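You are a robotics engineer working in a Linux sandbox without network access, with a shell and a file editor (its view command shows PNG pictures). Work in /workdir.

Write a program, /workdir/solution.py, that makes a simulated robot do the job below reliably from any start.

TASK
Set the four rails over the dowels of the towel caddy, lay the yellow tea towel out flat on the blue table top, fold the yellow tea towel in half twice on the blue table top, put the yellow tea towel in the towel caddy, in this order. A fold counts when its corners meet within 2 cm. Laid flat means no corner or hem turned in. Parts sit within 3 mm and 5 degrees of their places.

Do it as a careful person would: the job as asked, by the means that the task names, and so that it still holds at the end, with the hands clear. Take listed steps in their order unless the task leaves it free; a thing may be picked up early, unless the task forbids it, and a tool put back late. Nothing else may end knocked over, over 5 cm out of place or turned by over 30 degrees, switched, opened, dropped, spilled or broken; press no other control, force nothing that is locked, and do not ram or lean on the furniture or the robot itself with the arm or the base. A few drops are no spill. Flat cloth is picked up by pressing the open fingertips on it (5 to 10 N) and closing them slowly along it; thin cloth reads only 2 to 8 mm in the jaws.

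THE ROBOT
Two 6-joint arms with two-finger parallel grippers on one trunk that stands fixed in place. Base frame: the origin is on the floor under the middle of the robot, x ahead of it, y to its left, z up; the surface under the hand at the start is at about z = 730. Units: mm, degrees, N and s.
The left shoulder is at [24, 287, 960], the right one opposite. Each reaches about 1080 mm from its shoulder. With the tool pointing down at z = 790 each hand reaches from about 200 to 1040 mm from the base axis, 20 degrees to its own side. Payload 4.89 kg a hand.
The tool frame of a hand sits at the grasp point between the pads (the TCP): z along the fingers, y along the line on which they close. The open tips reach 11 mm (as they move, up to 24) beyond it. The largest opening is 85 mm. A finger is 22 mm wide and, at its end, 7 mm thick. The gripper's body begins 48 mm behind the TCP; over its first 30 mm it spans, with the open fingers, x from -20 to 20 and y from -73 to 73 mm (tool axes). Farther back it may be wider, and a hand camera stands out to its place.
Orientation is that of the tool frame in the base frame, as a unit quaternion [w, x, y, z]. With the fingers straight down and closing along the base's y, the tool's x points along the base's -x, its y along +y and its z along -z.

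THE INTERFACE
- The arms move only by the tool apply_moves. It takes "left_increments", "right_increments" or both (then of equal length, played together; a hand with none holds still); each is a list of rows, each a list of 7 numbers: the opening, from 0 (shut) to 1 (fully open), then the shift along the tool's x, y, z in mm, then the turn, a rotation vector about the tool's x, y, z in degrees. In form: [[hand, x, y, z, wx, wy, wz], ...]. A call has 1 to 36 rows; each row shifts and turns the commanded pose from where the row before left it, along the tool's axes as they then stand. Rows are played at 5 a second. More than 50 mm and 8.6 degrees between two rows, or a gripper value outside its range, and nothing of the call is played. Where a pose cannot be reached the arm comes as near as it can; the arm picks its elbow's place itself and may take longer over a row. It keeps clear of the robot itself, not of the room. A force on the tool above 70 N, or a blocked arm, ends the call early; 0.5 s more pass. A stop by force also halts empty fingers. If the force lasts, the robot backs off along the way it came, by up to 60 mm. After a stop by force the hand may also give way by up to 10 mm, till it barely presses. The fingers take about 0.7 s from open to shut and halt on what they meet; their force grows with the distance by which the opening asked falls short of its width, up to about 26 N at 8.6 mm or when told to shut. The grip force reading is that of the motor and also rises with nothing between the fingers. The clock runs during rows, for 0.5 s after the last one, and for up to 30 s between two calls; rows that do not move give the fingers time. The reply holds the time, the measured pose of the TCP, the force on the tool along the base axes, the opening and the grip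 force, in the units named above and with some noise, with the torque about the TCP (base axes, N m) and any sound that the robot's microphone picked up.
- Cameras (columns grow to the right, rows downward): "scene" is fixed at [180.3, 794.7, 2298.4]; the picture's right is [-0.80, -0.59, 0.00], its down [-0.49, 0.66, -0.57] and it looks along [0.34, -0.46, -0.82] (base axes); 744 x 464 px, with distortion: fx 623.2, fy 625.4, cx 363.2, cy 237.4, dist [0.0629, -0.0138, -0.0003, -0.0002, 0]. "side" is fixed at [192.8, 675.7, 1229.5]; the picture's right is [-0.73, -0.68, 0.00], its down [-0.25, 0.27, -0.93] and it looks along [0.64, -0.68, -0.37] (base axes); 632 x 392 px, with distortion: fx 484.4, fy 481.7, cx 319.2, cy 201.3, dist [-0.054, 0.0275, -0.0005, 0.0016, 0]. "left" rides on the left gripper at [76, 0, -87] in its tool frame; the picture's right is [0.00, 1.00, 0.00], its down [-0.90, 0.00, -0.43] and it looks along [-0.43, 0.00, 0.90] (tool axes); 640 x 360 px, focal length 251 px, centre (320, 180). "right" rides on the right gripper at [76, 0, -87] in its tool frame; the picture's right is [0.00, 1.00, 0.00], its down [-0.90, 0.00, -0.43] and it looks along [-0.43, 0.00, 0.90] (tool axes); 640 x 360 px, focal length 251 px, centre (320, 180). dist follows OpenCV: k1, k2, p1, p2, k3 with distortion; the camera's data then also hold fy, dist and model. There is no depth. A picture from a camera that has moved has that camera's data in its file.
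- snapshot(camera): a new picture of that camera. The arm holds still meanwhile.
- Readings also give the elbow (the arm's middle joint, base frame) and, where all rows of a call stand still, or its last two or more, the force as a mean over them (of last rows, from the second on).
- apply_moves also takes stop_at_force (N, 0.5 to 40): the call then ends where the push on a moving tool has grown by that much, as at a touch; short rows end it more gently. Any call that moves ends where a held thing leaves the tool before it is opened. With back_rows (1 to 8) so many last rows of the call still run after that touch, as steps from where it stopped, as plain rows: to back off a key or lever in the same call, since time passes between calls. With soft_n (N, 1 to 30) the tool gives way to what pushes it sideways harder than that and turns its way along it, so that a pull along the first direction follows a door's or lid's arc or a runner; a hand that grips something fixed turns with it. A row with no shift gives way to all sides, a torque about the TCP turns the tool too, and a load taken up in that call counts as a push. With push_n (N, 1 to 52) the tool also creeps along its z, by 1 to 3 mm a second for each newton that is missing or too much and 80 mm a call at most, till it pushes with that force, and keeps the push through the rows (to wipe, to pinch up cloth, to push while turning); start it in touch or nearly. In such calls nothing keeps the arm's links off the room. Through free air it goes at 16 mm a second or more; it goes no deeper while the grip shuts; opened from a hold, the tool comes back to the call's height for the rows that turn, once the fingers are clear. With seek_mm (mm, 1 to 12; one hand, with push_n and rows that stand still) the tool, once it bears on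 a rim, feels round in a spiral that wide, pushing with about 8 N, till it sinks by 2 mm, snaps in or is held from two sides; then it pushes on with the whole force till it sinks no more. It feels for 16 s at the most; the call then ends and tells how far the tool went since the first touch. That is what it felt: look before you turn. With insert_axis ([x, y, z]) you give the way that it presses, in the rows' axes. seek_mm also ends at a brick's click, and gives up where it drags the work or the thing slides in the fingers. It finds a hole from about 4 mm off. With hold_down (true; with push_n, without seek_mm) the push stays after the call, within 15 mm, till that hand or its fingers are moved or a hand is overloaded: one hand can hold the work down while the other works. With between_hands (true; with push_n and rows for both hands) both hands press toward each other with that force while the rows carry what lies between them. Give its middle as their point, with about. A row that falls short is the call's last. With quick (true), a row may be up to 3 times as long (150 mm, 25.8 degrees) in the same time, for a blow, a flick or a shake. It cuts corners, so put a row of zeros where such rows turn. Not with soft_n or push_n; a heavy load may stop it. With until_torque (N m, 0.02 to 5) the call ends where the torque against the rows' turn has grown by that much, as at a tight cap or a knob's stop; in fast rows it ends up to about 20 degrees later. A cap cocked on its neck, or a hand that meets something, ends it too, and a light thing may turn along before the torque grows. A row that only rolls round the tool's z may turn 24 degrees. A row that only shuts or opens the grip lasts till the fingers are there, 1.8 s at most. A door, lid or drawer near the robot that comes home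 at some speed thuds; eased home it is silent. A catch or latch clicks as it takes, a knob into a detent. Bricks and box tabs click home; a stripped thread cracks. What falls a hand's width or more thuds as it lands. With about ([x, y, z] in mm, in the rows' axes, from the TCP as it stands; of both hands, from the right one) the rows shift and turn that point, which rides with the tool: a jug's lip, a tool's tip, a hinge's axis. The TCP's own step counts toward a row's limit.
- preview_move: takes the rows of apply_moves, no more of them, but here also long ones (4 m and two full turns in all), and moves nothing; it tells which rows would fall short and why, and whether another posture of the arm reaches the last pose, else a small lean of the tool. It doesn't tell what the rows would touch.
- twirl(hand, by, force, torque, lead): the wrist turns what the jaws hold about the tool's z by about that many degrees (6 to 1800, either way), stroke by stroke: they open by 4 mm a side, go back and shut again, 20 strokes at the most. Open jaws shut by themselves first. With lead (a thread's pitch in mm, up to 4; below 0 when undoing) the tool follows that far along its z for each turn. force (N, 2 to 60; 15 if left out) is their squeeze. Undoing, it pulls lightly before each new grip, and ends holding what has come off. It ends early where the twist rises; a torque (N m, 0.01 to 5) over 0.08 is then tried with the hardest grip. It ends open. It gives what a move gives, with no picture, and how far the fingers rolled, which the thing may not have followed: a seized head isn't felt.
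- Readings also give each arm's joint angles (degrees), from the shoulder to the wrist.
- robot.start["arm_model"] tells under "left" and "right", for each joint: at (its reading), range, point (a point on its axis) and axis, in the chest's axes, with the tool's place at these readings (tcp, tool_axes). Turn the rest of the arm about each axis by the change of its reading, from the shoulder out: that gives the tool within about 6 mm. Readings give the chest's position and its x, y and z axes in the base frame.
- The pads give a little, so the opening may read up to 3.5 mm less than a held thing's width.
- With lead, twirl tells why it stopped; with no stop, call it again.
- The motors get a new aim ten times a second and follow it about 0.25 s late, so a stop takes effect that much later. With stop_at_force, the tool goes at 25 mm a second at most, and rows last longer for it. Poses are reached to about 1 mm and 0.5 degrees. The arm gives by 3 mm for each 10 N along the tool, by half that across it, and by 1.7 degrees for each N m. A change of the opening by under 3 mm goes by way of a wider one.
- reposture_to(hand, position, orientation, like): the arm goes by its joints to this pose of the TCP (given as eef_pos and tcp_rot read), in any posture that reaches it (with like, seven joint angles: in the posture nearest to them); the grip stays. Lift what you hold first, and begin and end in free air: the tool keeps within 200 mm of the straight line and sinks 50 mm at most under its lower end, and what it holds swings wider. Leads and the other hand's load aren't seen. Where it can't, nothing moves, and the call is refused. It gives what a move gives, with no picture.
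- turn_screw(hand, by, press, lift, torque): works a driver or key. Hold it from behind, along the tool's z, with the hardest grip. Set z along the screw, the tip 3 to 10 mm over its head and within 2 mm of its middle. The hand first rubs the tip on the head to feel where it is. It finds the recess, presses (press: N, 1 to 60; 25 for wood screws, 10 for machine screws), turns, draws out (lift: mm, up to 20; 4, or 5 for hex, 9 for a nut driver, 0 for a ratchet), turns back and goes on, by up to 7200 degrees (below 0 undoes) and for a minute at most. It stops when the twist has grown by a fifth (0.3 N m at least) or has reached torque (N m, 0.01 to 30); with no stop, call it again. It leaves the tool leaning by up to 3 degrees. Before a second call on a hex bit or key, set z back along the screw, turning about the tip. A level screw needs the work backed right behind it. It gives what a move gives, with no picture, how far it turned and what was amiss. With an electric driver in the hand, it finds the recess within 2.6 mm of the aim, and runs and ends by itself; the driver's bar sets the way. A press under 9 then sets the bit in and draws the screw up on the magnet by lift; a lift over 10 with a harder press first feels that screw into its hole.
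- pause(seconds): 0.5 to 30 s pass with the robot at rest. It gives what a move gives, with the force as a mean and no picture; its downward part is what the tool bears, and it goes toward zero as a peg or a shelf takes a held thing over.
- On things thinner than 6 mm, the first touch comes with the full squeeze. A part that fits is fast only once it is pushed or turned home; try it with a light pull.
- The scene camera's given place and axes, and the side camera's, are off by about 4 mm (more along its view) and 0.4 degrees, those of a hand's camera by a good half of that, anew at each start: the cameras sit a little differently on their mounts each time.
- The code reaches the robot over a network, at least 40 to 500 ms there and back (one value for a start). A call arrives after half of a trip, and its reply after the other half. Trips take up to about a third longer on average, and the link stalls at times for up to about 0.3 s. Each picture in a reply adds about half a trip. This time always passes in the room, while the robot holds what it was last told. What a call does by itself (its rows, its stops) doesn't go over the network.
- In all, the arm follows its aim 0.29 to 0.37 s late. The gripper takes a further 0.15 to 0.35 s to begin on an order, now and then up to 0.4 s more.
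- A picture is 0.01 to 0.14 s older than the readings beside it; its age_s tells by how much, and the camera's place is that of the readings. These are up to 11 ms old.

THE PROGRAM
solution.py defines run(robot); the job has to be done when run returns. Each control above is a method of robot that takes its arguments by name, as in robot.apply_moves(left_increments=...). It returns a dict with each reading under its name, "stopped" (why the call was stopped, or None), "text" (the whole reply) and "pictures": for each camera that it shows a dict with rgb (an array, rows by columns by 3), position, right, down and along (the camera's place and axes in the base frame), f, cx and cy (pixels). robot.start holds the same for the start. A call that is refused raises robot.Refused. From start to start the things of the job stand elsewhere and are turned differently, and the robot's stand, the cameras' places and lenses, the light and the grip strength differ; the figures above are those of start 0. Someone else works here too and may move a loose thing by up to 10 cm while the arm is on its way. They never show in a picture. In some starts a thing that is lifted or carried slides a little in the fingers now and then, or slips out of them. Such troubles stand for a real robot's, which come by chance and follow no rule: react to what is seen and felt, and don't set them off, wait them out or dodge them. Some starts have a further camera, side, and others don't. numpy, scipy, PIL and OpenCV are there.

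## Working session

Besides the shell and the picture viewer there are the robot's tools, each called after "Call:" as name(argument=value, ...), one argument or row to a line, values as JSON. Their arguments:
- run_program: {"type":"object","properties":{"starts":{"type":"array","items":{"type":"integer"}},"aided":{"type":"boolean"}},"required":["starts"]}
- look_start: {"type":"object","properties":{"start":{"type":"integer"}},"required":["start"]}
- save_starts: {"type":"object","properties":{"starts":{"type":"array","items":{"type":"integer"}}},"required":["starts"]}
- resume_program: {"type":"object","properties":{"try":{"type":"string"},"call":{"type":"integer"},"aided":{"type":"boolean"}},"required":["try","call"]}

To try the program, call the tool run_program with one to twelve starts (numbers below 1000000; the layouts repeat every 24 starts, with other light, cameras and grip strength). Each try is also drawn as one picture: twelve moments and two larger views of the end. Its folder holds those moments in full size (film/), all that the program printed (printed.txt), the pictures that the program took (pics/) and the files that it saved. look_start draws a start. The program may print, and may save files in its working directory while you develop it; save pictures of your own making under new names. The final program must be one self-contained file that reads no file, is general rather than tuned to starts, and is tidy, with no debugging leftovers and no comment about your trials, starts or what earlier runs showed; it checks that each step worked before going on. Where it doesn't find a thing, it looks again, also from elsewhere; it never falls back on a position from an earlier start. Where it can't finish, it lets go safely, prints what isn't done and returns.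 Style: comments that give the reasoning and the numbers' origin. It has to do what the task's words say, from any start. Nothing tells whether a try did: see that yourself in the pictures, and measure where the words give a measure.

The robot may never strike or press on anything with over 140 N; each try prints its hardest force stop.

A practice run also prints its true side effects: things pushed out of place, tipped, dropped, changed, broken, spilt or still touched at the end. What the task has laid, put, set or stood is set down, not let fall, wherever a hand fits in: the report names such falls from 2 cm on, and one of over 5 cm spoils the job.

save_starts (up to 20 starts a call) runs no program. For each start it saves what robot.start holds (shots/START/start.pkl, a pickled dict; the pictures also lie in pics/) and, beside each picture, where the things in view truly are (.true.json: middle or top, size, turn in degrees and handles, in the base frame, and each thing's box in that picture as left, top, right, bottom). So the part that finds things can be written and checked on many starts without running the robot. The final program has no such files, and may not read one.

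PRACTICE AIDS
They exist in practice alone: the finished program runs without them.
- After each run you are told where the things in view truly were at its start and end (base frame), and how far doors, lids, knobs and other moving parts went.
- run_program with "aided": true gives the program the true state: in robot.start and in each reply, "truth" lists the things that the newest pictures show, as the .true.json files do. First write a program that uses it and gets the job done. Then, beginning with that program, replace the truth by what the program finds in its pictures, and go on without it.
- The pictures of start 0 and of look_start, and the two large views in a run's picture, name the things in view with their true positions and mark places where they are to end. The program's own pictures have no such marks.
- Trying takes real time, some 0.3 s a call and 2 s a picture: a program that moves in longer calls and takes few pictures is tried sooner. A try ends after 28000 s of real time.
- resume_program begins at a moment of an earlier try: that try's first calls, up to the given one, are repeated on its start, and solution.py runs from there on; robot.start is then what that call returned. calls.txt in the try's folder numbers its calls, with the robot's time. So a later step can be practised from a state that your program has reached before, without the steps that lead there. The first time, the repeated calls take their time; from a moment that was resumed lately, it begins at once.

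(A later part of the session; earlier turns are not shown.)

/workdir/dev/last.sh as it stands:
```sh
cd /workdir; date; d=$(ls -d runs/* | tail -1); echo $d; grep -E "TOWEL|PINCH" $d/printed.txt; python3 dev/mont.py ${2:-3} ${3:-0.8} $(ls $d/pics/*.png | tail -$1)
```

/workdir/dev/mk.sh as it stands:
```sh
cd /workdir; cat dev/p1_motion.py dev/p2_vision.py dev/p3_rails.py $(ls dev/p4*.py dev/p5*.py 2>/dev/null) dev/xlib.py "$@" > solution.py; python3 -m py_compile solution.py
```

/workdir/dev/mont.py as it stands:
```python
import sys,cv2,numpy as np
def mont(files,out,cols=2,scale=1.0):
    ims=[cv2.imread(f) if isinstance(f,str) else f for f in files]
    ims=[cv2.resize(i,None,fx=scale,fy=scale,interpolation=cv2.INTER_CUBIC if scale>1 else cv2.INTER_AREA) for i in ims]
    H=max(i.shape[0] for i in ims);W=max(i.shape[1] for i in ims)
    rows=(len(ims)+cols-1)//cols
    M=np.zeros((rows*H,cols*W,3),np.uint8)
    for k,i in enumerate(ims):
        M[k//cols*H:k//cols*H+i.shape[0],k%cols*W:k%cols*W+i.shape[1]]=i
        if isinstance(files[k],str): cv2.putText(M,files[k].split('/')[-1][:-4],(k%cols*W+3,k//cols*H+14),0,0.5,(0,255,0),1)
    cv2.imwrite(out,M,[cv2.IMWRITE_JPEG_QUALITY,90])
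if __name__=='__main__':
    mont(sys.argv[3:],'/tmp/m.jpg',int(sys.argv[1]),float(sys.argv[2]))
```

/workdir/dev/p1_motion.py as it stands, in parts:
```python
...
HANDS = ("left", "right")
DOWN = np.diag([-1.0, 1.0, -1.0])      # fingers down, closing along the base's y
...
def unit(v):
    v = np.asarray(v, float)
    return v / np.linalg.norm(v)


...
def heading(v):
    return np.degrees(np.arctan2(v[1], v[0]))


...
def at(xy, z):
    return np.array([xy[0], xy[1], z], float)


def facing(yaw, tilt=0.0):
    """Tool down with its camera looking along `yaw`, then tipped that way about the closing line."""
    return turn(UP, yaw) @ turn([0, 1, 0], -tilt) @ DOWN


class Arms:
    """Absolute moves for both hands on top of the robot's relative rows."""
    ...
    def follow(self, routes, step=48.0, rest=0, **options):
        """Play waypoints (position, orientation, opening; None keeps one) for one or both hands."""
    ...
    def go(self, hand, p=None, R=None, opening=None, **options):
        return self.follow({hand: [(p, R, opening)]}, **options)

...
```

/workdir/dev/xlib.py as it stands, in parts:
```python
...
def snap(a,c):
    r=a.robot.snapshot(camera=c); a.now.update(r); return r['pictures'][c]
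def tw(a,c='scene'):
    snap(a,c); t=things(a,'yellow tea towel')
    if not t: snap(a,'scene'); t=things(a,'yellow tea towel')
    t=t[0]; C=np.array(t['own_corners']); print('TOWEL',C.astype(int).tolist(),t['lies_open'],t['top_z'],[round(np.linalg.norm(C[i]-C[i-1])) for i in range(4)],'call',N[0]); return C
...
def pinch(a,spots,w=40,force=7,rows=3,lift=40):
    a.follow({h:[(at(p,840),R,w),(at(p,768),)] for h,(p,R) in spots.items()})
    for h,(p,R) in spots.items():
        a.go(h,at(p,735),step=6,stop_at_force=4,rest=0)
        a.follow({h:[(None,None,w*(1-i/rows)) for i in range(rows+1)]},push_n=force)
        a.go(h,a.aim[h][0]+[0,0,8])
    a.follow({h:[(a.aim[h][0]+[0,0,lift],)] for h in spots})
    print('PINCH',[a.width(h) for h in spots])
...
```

```bash
cd /workdir && cat > dev/ex17.py <<'E'
def main(robot):
    a=Arms(robot); y0=-1; L='left'
    a.opening={h:25 for h in HANDS}
    a.follow({h:[(a.aim[h][0]+[-10,0,100],)] for h in HANDS})
    a.follow({'right':[([560,y0-330,1000],DOWN)],'left':[([620,y0+300,1000],DOWN,85)]})
    C=tw(a,'left')
    r=(C[0]+C[3])[:2]/2; l=(C[1]+C[2])[:2]/2
    v=unit(l-r); u=np.array([v[1],-v[0]]); P=(l+r)/2-u*85; R=facing(heading(u))
    pinch(a,{L:(P,R)},w=85,lift=25,rows=5); tw(a,L)
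    a.go(L,at(P,1020),step=25); tw(a,'side')
    Q=np.array([900,230]); R=facing(-90)
    a.go(L,at(Q,1020),R,step=25); tw(a,'side')
    a.go(L,at(Q,985),step=15); tw(a,'side')
    a.go(L,at(Q-[240,0],765),step=15); tw(a,'side')
    a.go(L,opening=25); a.follow({L:[(at(Q-[280,0],765),),(at(Q-[280,0],900),),([730,230,1000],DOWN,85)]}); tw(a,L); snap(a,'side')
E
sh dev/mk.sh dev/ex17.py
```

```text
(no output)
```

Call:
resume_program(
  try="runs/008_start0",
  call=108,
)

```text
start 0: the program ran to its end; ended at 242 s after 3 calls; force stops 0; side effects: none; picture: runs/022_start0/film.png
truly, at the start (base frame, mm): caddy rail middle [716.0, -274.0, 750.0], turned -1.0 degrees; caddy rail middle [779.0, -322.0, 750.0], turned -6.0 degrees; caddy rail middle [769.0, -376.0, 750.0], turned -2.0 degrees; caddy rail middle [830.0, -499.0, 750.0], turned -11.0 degrees; yellow tea towel middle [858.0, 268.0, 754.0], its own corners [[905.0, 352.0, 733.0], [953.0, 243.0, 733.0], [889.0, 237.0, 793.0], [831.0, 342.0, 754.0]], 21% lying open; blue table top top [860.0, 10.0, 730.0], turned -90.0 degrees; towel caddy top [785.0, -125.0, 742.0], turned -90.0 degrees; towel caddy middle [785.0, -125.0, 743.0], turned -90.0 degrees
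truly, at the end (base frame, mm): caddy rail middle [716.0, -274.0, 750.0], turned -1.0 degrees; caddy rail middle [779.0, -322.0, 750.0], turned -6.0 degrees; caddy rail middle [769.0, -376.0, 750.0], turned -2.0 degrees; caddy rail middle [830.0, -499.0, 750.0], turned -11.0 degrees; yellow tea towel middle [753.0, 299.0, 732.0], its own corners [[856.0, 64.0, 735.0], [819.0, 543.0, 735.0], [818.0, 548.0, 731.0], [854.0, 59.0, 736.0]], 51% lying open; blue table top top [860.0, 10.0, 730.0], turned -90.0 degrees; towel caddy top [785.0, -125.0, 742.0], turned -90.0 degrees; towel caddy middle [785.0, -125.0, 743.0], turned -90.0 degrees
CRASH KeyError('truth') 3
```

```bash
cd /workdir && sh dev/last.sh 8 4 0.65 >/dev/null
```

```text
(no output)
```

View /tmp/m.jpg

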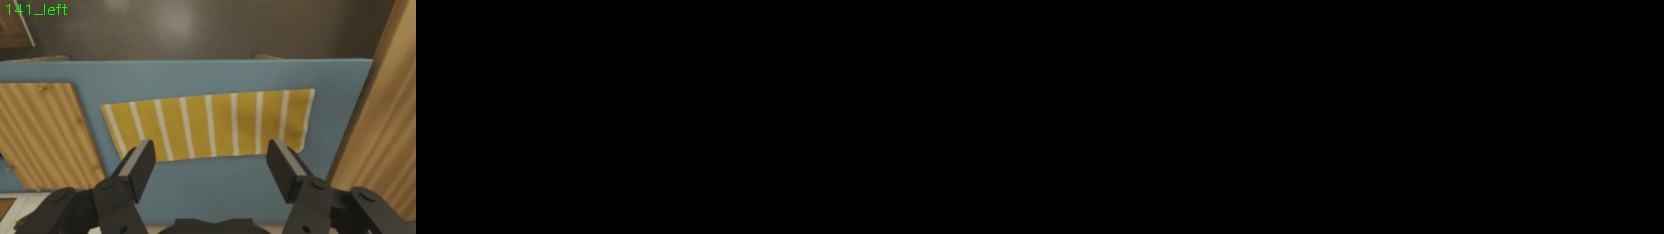

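Call:
resume_program(
  try="runs/008_start0",
  call=108,
  aided=true,
)

```text
start 0: the program ran to its end; ended at 284 s after 21 calls; force stops 0; side effects: none; picture: runs/023_start0/film.png
truly, at the start (base frame, mm): caddy rail middle [716.0, -274.0, 750.0], turned -1.0 degrees; caddy rail middle [779.0, -322.0, 750.0], turned -6.0 degrees; caddy rail middle [769.0, -376.0, 750.0], turned -2.0 degrees; caddy rail middle [830.0, -499.0, 750.0], turned -11.0 degrees; yellow tea towel middle [858.0, 268.0, 754.0], its own corners [[905.0, 352.0, 733.0], [953.0, 243.0, 733.0], [889.0, 237.0, 793.0], [831.0, 342.0, 754.0]], 21% lying open; blue table top top [860.0, 10.0, 730.0], turned -90.0 degrees; towel caddy top [785.0, -125.0, 742.0], turned -90.0 degrees; towel caddy middle [785.0, -125.0, 743.0], turned -90.0 degrees
truly, at the end (base frame, mm): caddy rail middle [716.0, -274.0, 750.0], turned -1.0 degrees; caddy rail middle [779.0, -322.0, 750.0], turned -6.0 degrees; caddy rail middle [769.0, -376.0, 750.0], turned -2.0 degrees; caddy rail middle [830.0, -499.0, 750.0], turned -11.0 degrees; yellow tea towel middle [731.0, 232.0, 742.0], its own corners [[816.0, 153.0, 731.0], [848.0, 158.0, 733.0], [851.0, 154.0, 731.0], [838.0, 194.0, 731.0]], 24% lying open; blue table top top [860.0, 10.0, 730.0], turned -90.0 degrees; towel caddy top [785.0, -125.0, 742.0], turned -90.0 degrees; towel caddy middle [785.0, -125.0, 743.0], turned -90.0 degrees
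TOWEL [[856, 64, 735], [819, 543, 735], [818, 548, 731], [854, 59, 736]] 0.51 743.0 [5, 480, 6, 490] call 3
PINCH [3.6]
TOWEL [[850, 98, 734], [816, 502, 736], [815, 507, 731], [847, 87, 738]] 0.43 796.0 [12, 405, 7, 421] call 9
TOWEL [[812, 253, 781], [825, 310, 785], [823, 286, 781], [802, 281, 752]] 0.06 1026.0 [42, 59, 24, 36] call 11
TOWEL [[856, 178, 781], [911, 161, 784], [884, 166, 781], [888, 182, 752]] 0.07 1025.0 [43, 58, 28, 33] call 13
TOWEL [[851, 176, 748], [909, 160, 749], [882, 164, 746], [880, 182, 731]] 0.07 990.0 [34, 60, 27, 24] call 15
TOWEL [[829, 153, 731], [866, 158, 733], [868, 154, 731], [853, 193, 731]] 0.23 773.0 [47, 37, 5, 42] call 17
TOWEL [[816, 153, 731], [848, 158, 733], [851, 154, 731], [838, 194, 731]] 0.24 761.0 [47, 32, 5, 42] call 20
```

```bash
cd /workdir && sh dev/last.sh 8 4 0.65 >/dev/null
```

```text
(no output)
```

View /tmp/m.jpg

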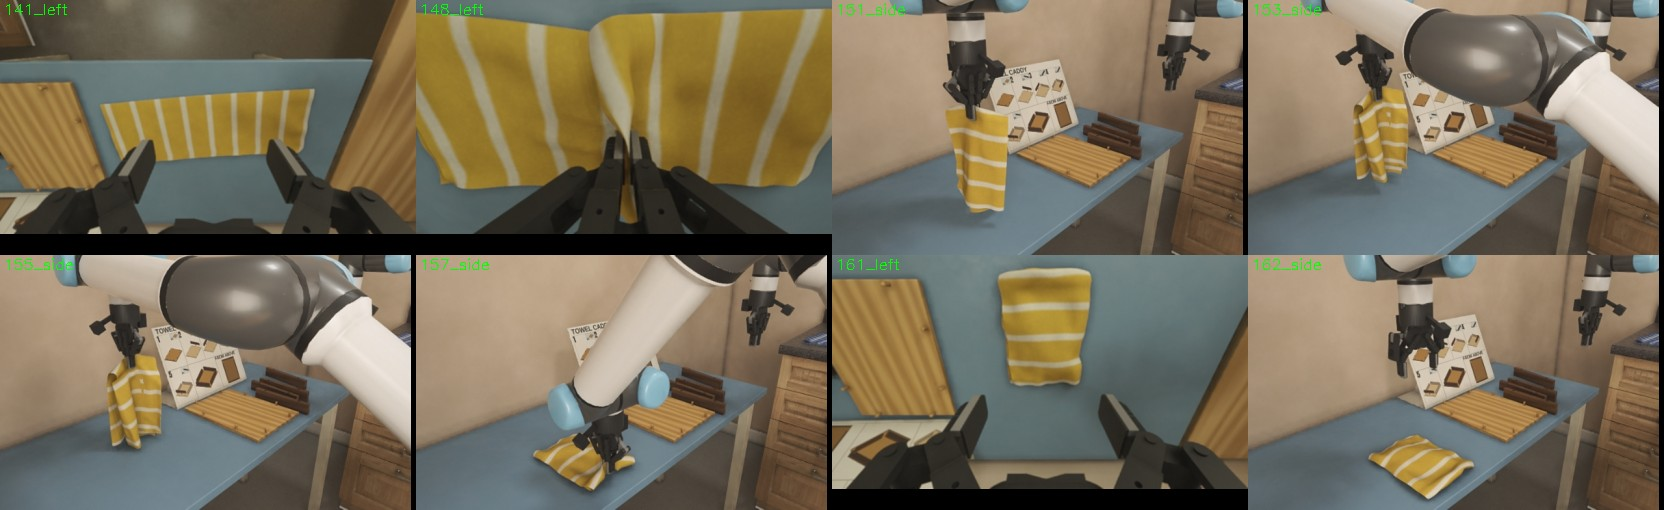

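```bash
cd /workdir && cat dev/ex11.py; grep -E "TOWEL|PINCH" runs/013_start0/printed.txt | cut -c1-150; python3 dev/mont.py 4 0.65 $(ls runs/013_start0/pics/*.png | head -12)
```

```text
def run(robot):
    a=Arms(Count(robot)); y0=-1
    a.opening={h:25 for h in HANDS}
    a.follow({h:[(a.aim[h][0]+[-10,0,100],)] for h in HANDS})
    a.follow({'right':[([560,y0-330,1000],DOWN)],'left':[([620,y0+300,1000],DOWN,85)]})
    C=tw(a,'scene')
    r=(C[0]+C[3])[:2]/2; l=(C[1]+C[2])[:2]/2
    v=unit(l-r); u=np.array([v[1],-v[0]]); yaw=heading(u)
    P=hem_pinch(a,'left',l-u*85,v,46,55,0,7,yaw=yaw,lift=20)
    C=tw(a,'scene'); r=(C[0]+C[3])[:2]/2
    Q=r-u*85+v*48
    a.follow({'left':[(at(P+(Q-P)*f,z),) for f,z in((0.15,860),(0.5,930))]},step=25);tw(a,'side')
    a.follow({'left':[(at(P+(Q-P)*f,z),) for f,z in((0.8,850),(1,768))]},step=25)
    tw(a,'left'); snap(a,'side')
    a.go('left',opening=25);tw(a,'left')
    a.follow({'left':[(at(Q-v*55,764),),(at(Q-v*55,850),)]},step=15)
    a.go('left',[640,y0+200,880],DOWN,85); C=tw(a,'left'); snap(a,'side')
    r=C[:,:2].mean(0)
    P=hem_pinch(a,'left',r+v*246-u*85,v,52,62,0,7,yaw=yaw,lift=30); tw(a,'left')
    a.follow({'left':[(at(P-v*40,900),),(at(P-v*130,1020),)]},step=25); tw(a,'side')
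    R=facing(-90)
    a.go('left',[860,50,1040],a.lean('left',[860,50,1040],R),step=25)
    a.go('left',[860,-125,1040],a.lean('left',[860,-125,1040],R),step=25); tw(a,'side')
    a.go('left',[870,-125,965],step=25)
    a.go('left',[710,-125,782],R,step=20); tw(a,'side')
    a.go('left',opening=25); a.go('left',[680,-125,778]);a.go('left',[680,-125,900],DOWN); tw(a,'left')
TOWEL [[856, 64, 735], [819, 543, 735], [818, 548, 731], [854, 59, 736]] 0.51 743.0 [5, 480, 6, 490] call 3
PINCH (46, 55, 0, 7) [735.6 520.2 755.9] 4.0 3.4
TOWEL [[854, 88, 735], [794, 561, 750], [797, 559, 735], [851, 83, 736]] 0.48 780.0 [6, 477, 15, 479] call 9
TOWEL [[854, 88, 735], [807, 362, 905], [805, 360, 888], [851, 83, 736]] 0.3 935.0 [6, 326, 17, 319] call 11
TOWEL [[854, 84, 734], [829, 162, 752], [835, 162, 740], [852, 79, 735]] 0.26 775.0 [5, 84, 13, 85] call 13
TOWEL [[854, 84, 734], [833, 157, 752], [838, 160, 740], [852, 79, 734]] 0.26 766.0 [5, 78, 13, 82] call 16
TOWEL [[853, 83, 732], [850, 87, 749], [850, 104, 752], [852, 78, 731]] 0.26 759.0 [5, 18, 17, 33] call 19
PINCH (52, 62, 0, 7) [751.8 304.7 757.2] 8.0 8.0
TOWEL [[856, 112, 733], [852, 116, 747], [853, 133, 752], [855, 108, 733]] 0.24 782.0 [4, 15, 18, 31] call 26
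TOWEL [[840, 162, 785], [837, 149, 797], [839, 131, 818], [826, 164, 777]] 0.07 1020.0 [16, 18, 28, 54] call 28
TOWEL [[836, -194, 814], [822, -174, 822], [805, -162, 840], [854, -195, 807]] 0.07 1056.0 [19, 26, 28, 68] call 31
TOWEL [[841, -191, 743], [831, -185, 743], [784, -185, 743], [876, -196, 743]] 0.18 787.0 [35, 12, 47, 93] call 34
TOWEL [[841, -191, 743], [831, -185, 743], [784, -186, 743], [877, -196, 743]] 0.22 786.0 [36, 12, 47, 94] call 38
```

View /tmp/m.jpg

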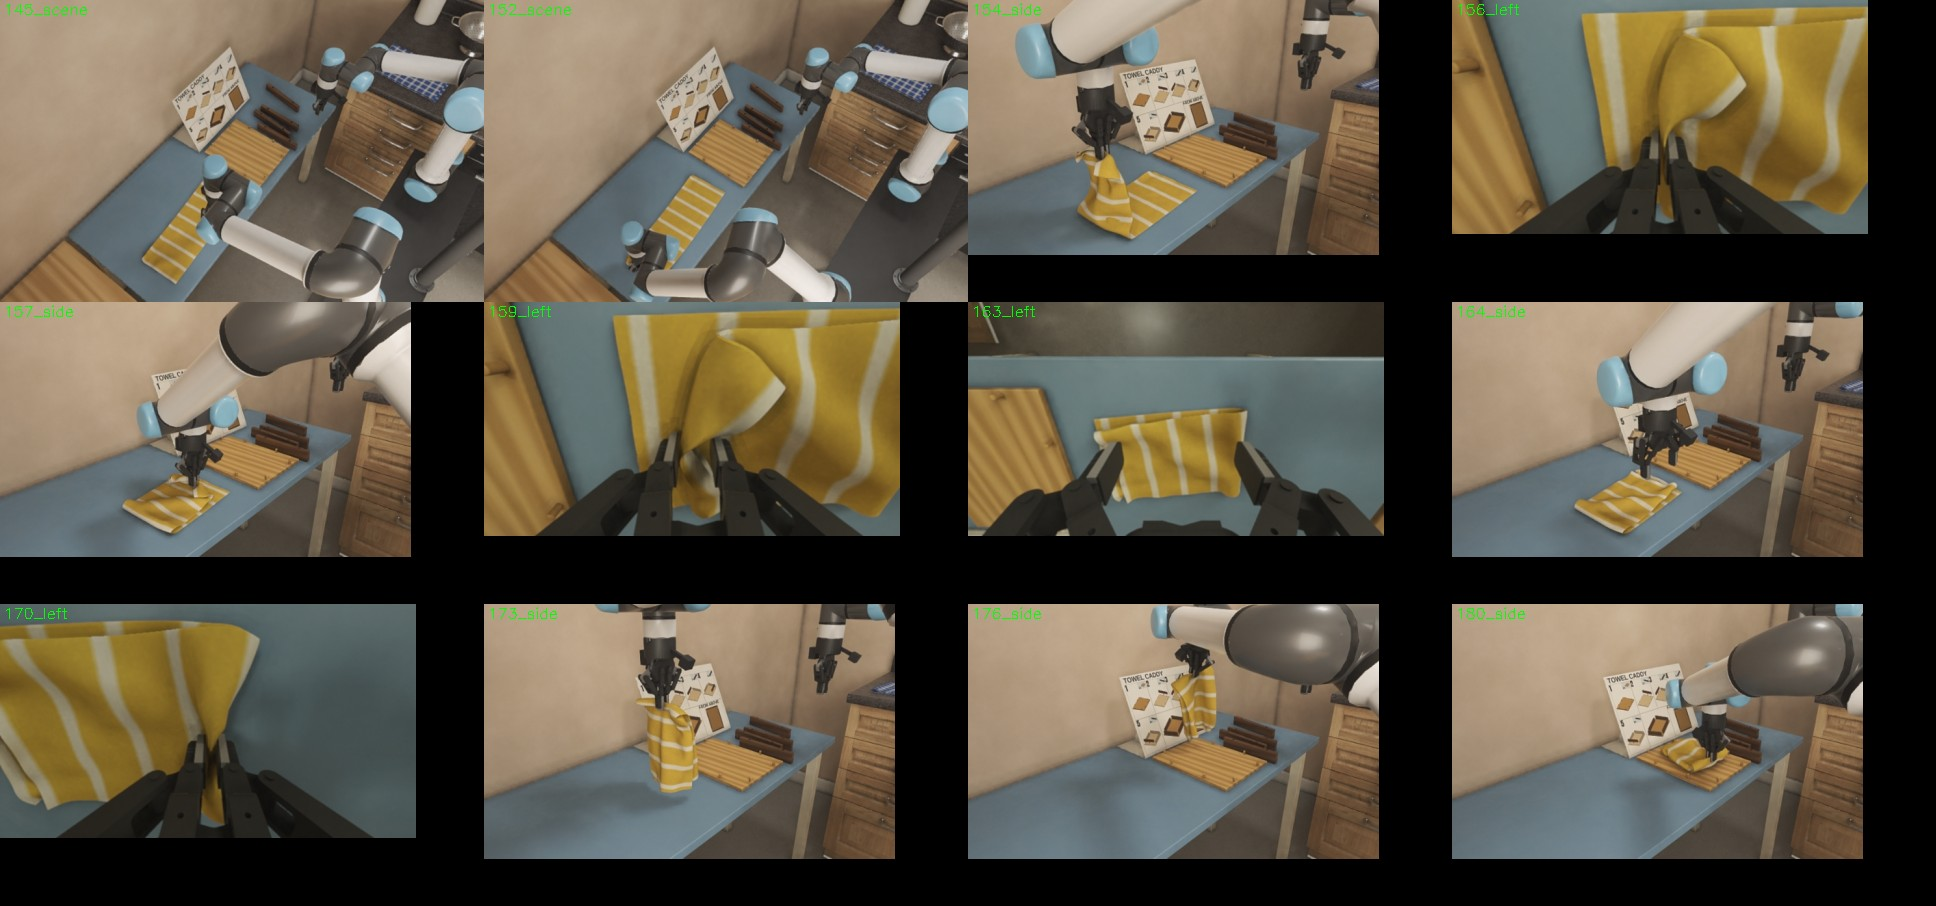

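```bash
cd /workdir; ls; ls dev runs; cat dev/p1_motion.py
```

```text
__pycache__
dev
pics
runs
shots
solution.py
start0
dev:
base0.py
cam.py
ex1.py
ex10.py
ex11.py
ex12.py
ex13.py
ex14.py
ex15.py
ex16.py
ex17.py
ex2.py
ex3.py
ex4.py
ex5.py
ex6.py
ex7.py
ex8.py
ex9.py
kin.py
last.sh
mk.sh
mont.py
n.sh
p1_motion.py
p2_vision.py
p3_rails.py
xlib.py

runs:
003_start0
004_start0
004_start1
004_start2
005_start0
006_start0
006_start1
006_start11
006_start2
007_start0
008_start0
009_start0
010_start0
011_start0
012_start0
013_start0
014_start1
014_start11
014_start14
014_start17
014_start20
014_start22
014_start4
014_start7
015_start0
015_start1
015_start11
015_start14
016_start14
017_start0
017_start1
017_start11
017_start14
017_start3
017_start5
018_start0
019_start0
020_start0
021_start11
021_start14
021_start24
021_start3
021_start5
021_start6
021_start8
021_start9
022_start0
023_start0
import collections
import contextlib
import copy
import itertools

import numpy as np
import cv2
from scipy import ndimage, optimize
from scipy.spatial.transform import Rotation

HANDS = ("left", "right")
DOWN = np.diag([-1.0, 1.0, -1.0])      # fingers down, closing along the base's y
UP = np.array([0.0, 0.0, 1.0])
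FULL_OPENING = 85.0


class Trouble(Exception):
    """A step did not work; the caller looks again and tries anew."""


class Slipped(Trouble):
    """What a hand held has left it."""


def unit(v):
    v = np.asarray(v, float)
    return v / np.linalg.norm(v)


def turn(axis, degrees):
    return Rotation.from_rotvec(unit(axis) * degrees, degrees=True).as_matrix()


def heading(v):
    return np.degrees(np.arctan2(v[1], v[0]))


def direction(degrees):
    return np.array([np.cos(np.radians(degrees)), np.sin(np.radians(degrees))])


def wrap(degrees, period=360.0):
    return (degrees + period / 2) % period - period / 2


def at(xy, z):
    return np.array([xy[0], xy[1], z], float)


def facing(yaw, tilt=0.0):
    """Tool down with its camera looking along `yaw`, then tipped that way about the closing line."""
    return turn(UP, yaw) @ turn([0, 1, 0], -tilt) @ DOWN


class Arms:
    """Absolute moves for both hands on top of the robot's relative rows."""

    def __init__(self, robot):
        self.robot = robot
        self.now = dict(robot.start)
        self.aim = {h: self.pose(h) for h in HANDS}
        self.opening = {h: FULL_OPENING if self.width(h) > 20 else 0.0 for h in HANDS}
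        self.base = {"left": np.array([60., 420, 960]), "right": np.array([60., -420, 960])}

    def pose(self, hand):
        w, x, y, z = self.now[hand + "_tcp_rot"]
        return np.array(self.now[hand + "_eef_pos"]), Rotation.from_quat([x, y, z, w]).as_matrix()

    def width(self, hand):
        return self.now[hand + "_grip_width"]

    def force(self, hand):
        return np.array(self.now[hand + "_contact_force"])

    def stretch(self, hand, p, R):
        """How far upper arm and forearm (817 mm together) must reach for this pose."""
        side = 1 if hand == "right" else -1
        wrist = np.asarray(p) - 242 * R[:, 2] - self.base[hand]
        plane = np.arctan2(wrist[1], wrist[0]) - side * np.arcsin(134 / np.hypot(*wrist[:2]))
        across = np.array([-np.sin(plane), np.cos(plane), 0])
        return np.linalg.norm(wrist - side * 134 * across - 100 * unit(np.cross(R[:, 2], across)))

    def lean(self, hand, p, R=DOWN, axis=None, limit=795):
        """R, tipped outward (about `axis`, if given) just as far as reaching p calls for."""
        out = np.asarray(p) - self.base[hand]
        outward = np.array([out[1], -out[0], 0.0])
        axis = outward if axis is None else axis * np.sign(axis @ outward)
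        choices = [turn(axis, t) @ R for t in range(0, 88, 3)]
        reach = np.array([self.stretch(hand, p, c) for c in choices])
        return choices[int(np.argmax(reach <= max(limit, reach.min())))]

    def send(self, rows, **options):
        reply = self.robot.apply_moves(**{h + "_increments": r for h, r in rows.items()}, **options)
        self.now.update(reply)
        return reply

    def rows(self, routes, step):
        rows = {h: [] for h in routes}
        state = {h: (*self.aim[h], self.opening[h]) for h in routes}
        for leg in zip(*routes.values()):
            legs, count = {}, 1
            for h, goal in zip(routes, leg):
                goal = list(goal) + [None] * (3 - len(goal))
                p, R, opening = (old if new is None else new for old, new in zip(state[h], goal))
                spin = Rotation.from_matrix(state[h][1].T @ R).as_rotvec(degrees=True)
                shift = np.asarray(p, float) - state[h][0]
                legs[h] = (shift, spin, state[h][1], opening)
                count = max(count, int(np.ceil(np.linalg.norm(shift) / step)), int(np.ceil(np.linalg.norm(spin) / 8.4)))
                state[h] = (np.asarray(p, float), R, opening)
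            for h, (shift, spin, R, opening) in legs.items():
                for _ in range(count):
                    rows[h].append([float(v) for v in (opening / FULL_OPENING, *(R.T @ shift / count), *(spin / count))])
                    R = R @ Rotation.from_rotvec(spin / count, degrees=True).as_matrix()
        return rows, state

    def follow(self, routes, step=48.0, rest=0, **options):
        """Play waypoints (position, orientation, opening; None keeps one) for one or both hands."""
        rows, goal = self.rows(routes, step)
        for h in rows:
            rows[h] += [[rows[h][-1][0]] + [0.0] * 6] * rest
            self.opening[h] = goal[h][2]
        for first in range(0, len(next(iter(rows.values()))), 36):
            reply = self.send({h: r[first:first + 36] for h, r in rows.items()}, **options)
            short = "out of reach" in reply["text"]
            if reply["stopped"] or short:
                break
        for h in routes:
            self.aim[h] = self.pose(h) if short or reply["stopped"] or "push_n" in options else goal[h][:2]
            LOG(h, np.round(goal[h][0], 1), reply[h + "_eef_pos"], reply[h + "_contact_force"], reply[h + "_grip_width"], reply[h + "_grip_force"], reply["time"], N[0], (reply["stopped"] or "")[:70])
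        why = reply["stopped"] or ""
        if short:
            raise Trouble([line for line in reply["text"].split("\n") if "out of reach" in line][0])
        if "left the tool" in why:
            raise Slipped(why)
        if why and "as much as was asked" not in why:
            raise Trouble(why)
        return bool(why)

    def go(self, hand, p=None, R=None, opening=None, **options):
        return self.follow({hand: [(p, R, opening)]}, **options)

    def trim(self, hand, p, R, within=0.35):
        """The arm lands up to 3 mm off its aim; nudge it until the readings agree."""
        for _ in range(4):
            self.aim[hand] = q, Q = self.pose(hand)
            if np.linalg.norm((q - p)[:2]) < within and Rotation.from_matrix(Q.T @ R).magnitude() * 70 < within:
                return
            self.go(hand, p, R)

    def rise(self, hand, z, **options):
        p = self.aim[hand][0]
        self.go(hand, at(p, max(p[2], z)), **options)

    def get_clear(self, hand, z):
        """Open and rise after trouble, whatever else is reported on the way."""
        for _ in range(3):
            with contextlib.suppress(Trouble):
                if self.opening[hand] < 25:
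                    self.go(hand, opening=self.width(hand) + 25)
                p, R = self.aim[hand]
                if p[2] < z:
                    self.go(hand, at(p, z), self.lean(hand, at(p, z), R, limit=805))
                return

    def press(self, hand, force, rows=3, **options):
        """Push straight down with this force. Ending early is the normal outcome of a seek."""
        down = [float(v) for v in self.pose(hand)[1].T @ -UP]
        still = [[self.opening[hand] / FULL_OPENING] + [0.0] * 6] * rows
        reply = self.send({hand: still}, push_n=force, insert_axis=down, **options)
        self.aim[hand] = self.pose(hand)
        LOG(hand, "press", force, options, reply[hand + "_eef_pos"], reply[hand + "_contact_force"], reply["time"], (reply["stopped"] or "")[:80])
```

```bash
cd /workdir; cat dev/p2_vision.py
```

```text
# ---------------------------------------------------------------- seeing

TABLE = 730.0                          # height of the table top, as the task gives it
# Sizes of the things, in mm. The dowels stand 140 apart, half a rail's thickness inside each edge.
BOARD = np.array([316.0, 248.0])
BOARD_TOP = TABLE + 12
DOWEL_LENGTH = 14.0
RAIL_LENGTH, RAIL_THICK, RAIL_HEIGHT = 220.0, 16.0, 40.0
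HOLE_PITCH = 140.0
TOWEL = np.array([500.0, 350.0])


def rotation2(degrees):
    return turn(UP, degrees)[:2, :2]


def across(v):
    return np.array([-v[1], v[0]])


class View:
    """One picture of a hand camera, with its geometry and its colours."""

    def __init__(self, picture, mount=np.zeros(6), table_colour=None, opening=FULL_OPENING):
        self.picture = picture
        self.rgb = np.asarray(picture["rgb"]).astype(np.float32)
        self.f, self.centre = picture["f"], np.array([picture["cx"], picture["cy"]]) - 0.5
        self.remount(mount)
        # The own fingers reach up to row 215; wide open, they leave a window between them.
        self.clear = np.zeros(self.rgb.shape[:2], np.float32)
        self.clear[1:200, 1:-1] = 1
        if opening > 80:
            self.clear[200:330, 245:395] = 1
        # Colours are log ratios to the table's blue, which cancels each camera's cast and gain.
        soft = cv2.GaussianBlur(self.rgb, (0, 0), 0.8) + 4
        self.table_colour = self.bluest(soft) if table_colour is None else table_colour
        red, self.light, blue = np.moveaxis(np.log(soft / self.table_colour), 2, 0)
        self.redness, self.yellowness = red - self.light, self.light - blue

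    def remount(self, mount):
        """Apply a correction (shift in mm, turn in degrees, camera axes) to the camera's given place."""
        axes = np.array([self.picture[k] for k in ("right", "down", "along")], float).T
        self.position = np.array(self.picture["position"], float) + axes @ mount[:3]
        self.axes = axes @ Rotation.from_rotvec(mount[3:], degrees=True).as_matrix()

    def bluest(self, soft):
        colours = soft[:200].reshape(-1, 3)
        warmth = np.log(colours[:, 0] / colours[:, 2])
        return np.median(colours[warmth < np.percentile(warmth, 12) + 0.1], axis=0)

    def pixel(self, xy, z):
        xy = np.asarray(xy, float)
        points = np.concatenate([xy, np.broadcast_to(z, xy.shape[:-1])[..., None]], axis=-1)
        d = (points - self.position) @ self.axes
        return self.centre + self.f * d[..., :2] / np.maximum(d[..., 2:], 1e-3)

    def ray(self, uv):
        uv = (np.asarray(uv, float) - self.centre) / self.f
        return np.concatenate([uv, np.ones(uv.shape[:-1] + (1,))], axis=-1) @ self.axes.T

    def ground(self, uv, z):
        d = self.ray(uv)
        return self.position[:2] + d[..., :2] * (z - self.position[2]) / d[..., 2:]

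    def read(self, image, xy, z):
        """An image's values where the points (xy, z) appear; zero outside the picture."""
        uv = self.pixel(xy, z)
        return ndimage.map_coordinates(image.astype(np.float32), [uv[..., 1], uv[..., 0]], order=1)

    def sees(self, xy, z):
        return self.read(self.clear, xy, z) > 0.99

    def hide_rail(self, middle, yaw, top):
        """Take what a rail covers out of the usable part of the picture."""
        corners = middle + np.array([[1, 1], [1, -1], [-1, -1], [-1, 1]]) * [RAIL_LENGTH / 2, RAIL_THICK / 2] @ rotation2(-yaw)
        outline = np.vstack([self.pixel(corners, top), self.pixel(corners, top - RAIL_HEIGHT)])
        cv2.fillConvexPoly(self.clear, cv2.convexHull(np.clip(outline, -9999, 9999).round().astype(np.int32)), 0.0)

    # Against the table the board measures redness 0.4 and yellowness 0.6, a rail 0.45 and 0.35,
    # the towel 0.4 and 0.85. Glare and shade move these by some 0.15.
    def warm(self):
        return np.clip((self.redness + self.yellowness - 0.35) / 0.4, 0, 1)

    def brown(self):
        not_board = np.clip((0.58 - self.yellowness - 0.2 * self.light) / 0.15, 0, 1)
        return np.clip((self.redness - 0.15) / 0.17, 0, 1) * not_board

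    def yellow(self):
        return self.yellowness > 0.72


def grid(low, high, cell):
    """World xy of the cells of a plan view; rows run along x and columns along y."""
    return np.stack(np.meshgrid(*(np.arange(a, b, cell) for a, b in zip(low, high)), indexing="ij"), axis=-1)


def spot_patch(view, image, size, z, low=(560, -800), high=(960, 600), cell=4.0):
    """(x, y, yaw) and contrast of the rectangle of this size that stands out most from its rim."""
    reach = cell * np.ceil((np.linalg.norm(size) / 2 + 16) / cell)
    plan = grid(np.array(low) - reach, np.array(high) + reach, cell)
    seen = view.sees(plan, z).astype(np.float32)
    values = view.read(image, plan, z) * seen
    allowed = ((plan >= low) & (plan <= high)).all(-1)
    cells = grid([-reach] * 2, [reach + 1] * 2, cell)

    def mean(part, least_seen):
        total, share = (cv2.filter2D(a, -1, part / part.sum()) for a in (values, seen))
        return total / np.maximum(share, least_seen)

    best, highest = np.zeros(3), -np.inf
    for yaw in np.arange(-90, 90, cell * 0.75):
        local = cells @ rotation2(yaw)
        outside = (np.abs(local) - np.array(size) / 2).max(-1)
        rim = (outside > 0) & (outside < 16)
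        # Each half of the rim counts by itself, or the border of a large patch would pass too.
        rims = np.maximum(mean(rim & (local[..., 1] > 0), 0.4), mean(rim & (local[..., 1] < 0), 0.4))
        score = np.where(allowed, mean(outside < 0, 0.75) - rims, -np.inf)
        if score.max() > highest:
            best, highest = np.r_[plan.reshape(-1, 2)[score.argmax()], yaw], score.max()
    return best, highest


def board_edges(view, pose, search):
    """Pixels on the outline of the board's top within `search` mm of `pose`, and each one's side."""
    pixels, sides = [], []
    steps = np.arange(-search - 3, search + 3.1, 0.25)
    for side in range(4):
        out = direction(pose[2] + 90 * side)
        half, span = BOARD[side % 2] / 2, BOARD[1 - side % 2] / 2
        along = np.arange(4 - span, span - 3, 2.0)
        along = along[np.abs(np.abs(along) - HOLE_PITCH / 2) > 9]
        lines = pose[:2] + along[:, None, None] * across(out) + (half + steps)[:, None] * out
        # Red falls off from the bright top both to the table and to the board's own side face.
        red = view.read(view.rgb[..., 0], lines, BOARD_TOP)
        pixel_mm = np.linalg.norm(at(pose[:2] + half * out, BOARD_TOP) - view.position) / view.f
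        fall = -ndimage.gaussian_filter1d(red, 2.5 * pixel_mm, axis=1, order=1)
        wood = view.read(view.warm(), lines - 2 * pixel_mm * out, BOARD_TOP)
        for line, drop, on_board, seen in zip(lines, fall, wood, view.sees(lines, BOARD_TOP)):
            k = 12 + np.argmax(drop[12:-12])
            peak = np.clip(drop[k - 12:k + 13] - drop[k] / 2, 0, None)
            if seen[k - 12:k + 13].all() and seen[len(seen) // 2] and on_board[k - 12] > 0.5 and drop[k] * pixel_mm > 1.5:
                pixels.append(view.pixel(peak @ line[k - 12:k + 13] / peak.sum(), BOARD_TOP))
                sides.append(side)
    return np.reshape(pixels, (-1, 2)), np.array(sides, int)


def edge_misfit(view, pose, pixels, sides):
    """How far outside the board's outline at `pose` the edge pixels lie, in pixels."""
    points = view.ground(pixels, BOARD_TOP)
    out = direction(pose[2] + 90 * sides).T
    distance = np.hypot(np.linalg.norm(points - view.position[:2], axis=1), view.position[2] - BOARD_TOP)
    return (((points - pose[:2]) * out).sum(1) - BOARD[sides % 2] / 2) * view.f / distance


def fit_board(views, pose, mount, free_mount=False, searches=(14, 5, 3)):
    """Fit the board's pose, and if asked the camera's mount, to its outline in these views.

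    Also returns how many edge points agree with the result on each side, and their share of all.
    """
    x = np.r_[pose, mount, -0.2]
    prior = np.r_[pose, np.zeros(6), -0.2]
    # The task puts a hand camera's error at some 2.5 mm and 0.25 degrees; the last unknown is
    # the fraction of a pixel by which blur moves every edge.
    slack = np.r_[3, 3, 1, np.full(3, 2.5), np.full(3, 0.25), 0.2]
    free = np.r_[np.ones(3), np.full(7, free_mount)].astype(bool)
    for search in searches:
        edges = [board_edges(v, x[:3], search) for v in views]

        def misfit(values):
            x[free] = values
            for v in views:
                v.remount(x[3:9])
            errors = [edge_misfit(v, x[:3], *e) - x[9] for v, e in zip(views, edges)]
            return np.concatenate([0.3 * (x - prior) / slack * free] + errors)

        fit = optimize.least_squares(misfit, x[free], loss="soft_l1" if search > 5 else "cauchy", f_scale=0.3)
        good = np.abs(misfit(fit.x)[len(x):]) < 0.7
    sides = np.concatenate([e[1] for e in edges])
    return x[:3], x[3:9], np.bincount(sides[good], minlength=4), good.sum() / max(len(good), 1)


def find_holes(view, z, low, high):
    """Middles and contrasts of the dark round spots, of a rail hole's size, on the plane at height z."""
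    plan = grid(low, high, 1.0)
    light = view.read(np.log(view.rgb[..., 0] + 6), plan, z)
    xx, yy, xy = (9 * ndimage.gaussian_filter(light, 3.0, order=o) for o in ((2, 0), (0, 2), (1, 1)))
    # The smaller curvature is large in a pit only, not in the dark gap between two rails.
    pit = (xx + yy) / 2 - np.hypot((xx - yy) / 2, xy)
    pit *= ndimage.binary_erosion(view.sees(plan, z), iterations=5)
    holes = []
    for i, j in np.argwhere((pit == ndimage.maximum_filter(pit, 9)) & (pit > 0.04)):
        near = np.s_[i - 4:i + 5, j - 4:j + 5]
        weight = np.clip(pit[near] - pit[i, j] / 2, 0, None)
        holes.append((np.tensordot(weight, plan[near], 2) / weight.sum(), pit[i, j]))
    return holes


Rail = collections.namedtuple("Rail", "middle yaw top")


def find_rails(view, z, low, high):
    """The upright rails whose tops are at z: two holes at the right pitch, joined by dark wood."""
    holes = find_holes(view, z, low, high)
    pairs = []
    for (i, (a, first)), (j, (b, second)) in itertools.combinations(enumerate(holes), 2):
        error = abs(np.linalg.norm(b - a) - HOLE_PITCH)
        if error > 4:
            continue
        along = unit(b - a)
        top = (a + b) / 2 + grid([-56, -4], [57, 5], 4.0) @ np.array([along, across(along)])
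        rims = np.array([p + 7.5 * s * along for p in (a, b) for s in (-1, 1)])
        reddish = np.mean(view.read(view.redness, top, z) > 0.22)
        dark = np.median(view.read(view.light, top, z)) < 0 and np.median(view.read(view.yellowness, top, z)) < 0.55
        even = np.std(view.read(view.light, top, z))
        if reddish > 0.9 and dark and view.read(view.redness, rims, z).min() > 0.18:
            pairs.append((min(first, second) * (1 - error / 8) / (1 + 5 * even), i, j, (a + b) / 2, heading(along)))
    rails, used = [], set()
    for score, i, j, middle, yaw in sorted(pairs, key=lambda pair: -pair[0]):
        if score > 0.045 and not {i, j} & used:
            used |= {i, j}
            rails.append(Rail(middle, wrap(yaw, 180), z))
    return rails


def held_hole(view, expected, along, z):
    """Middle of a held rail's hole near `expected`, by its rim: what shows through it may be dark or light."""
    centres = expected + grid([-16, -2], [16.1, 2.1], 0.25) @ np.array([along, across(along)])
    spokes = direction(np.arange(0, 360, 15)).T
    inner, outer = (np.stack([view.read(image, centres[:, :, None] + radius * spokes, z)
                              for image in (view.light, view.light + view.redness)]) for radius in (3.9, 5.1))
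    score = np.minimum(np.abs(outer - inner).max(0), 0.4).mean(-1)
    best = score > score.max() - 0.02
    return centres[best].mean(0) if score.max() > 0.2 else None


def held_top(view, middle, along, z):
    """Height of a held rail's top, expected near z, from how wide it looks below the camera."""
    steps = np.arange(5, 11.5, 0.1)
    spine = middle + np.r_[-84:-77, -62:-36][:, None, None] * along
    half = []
    for side in (-1, 1):
        lines = spine + side * steps[:, None] * across(along)
        colours = np.stack([view.read(np.log(view.rgb[..., k] + 8), lines, z) for k in range(3)], axis=-1)
        change = np.linalg.norm(ndimage.gaussian_filter1d(colours, 3, axis=1, order=1), axis=-1)
        half.append(steps[change.argmax(1)])
    return view.position[2] - (view.position[2] - z) * RAIL_THICK / np.median(half[0] + half[1])
```

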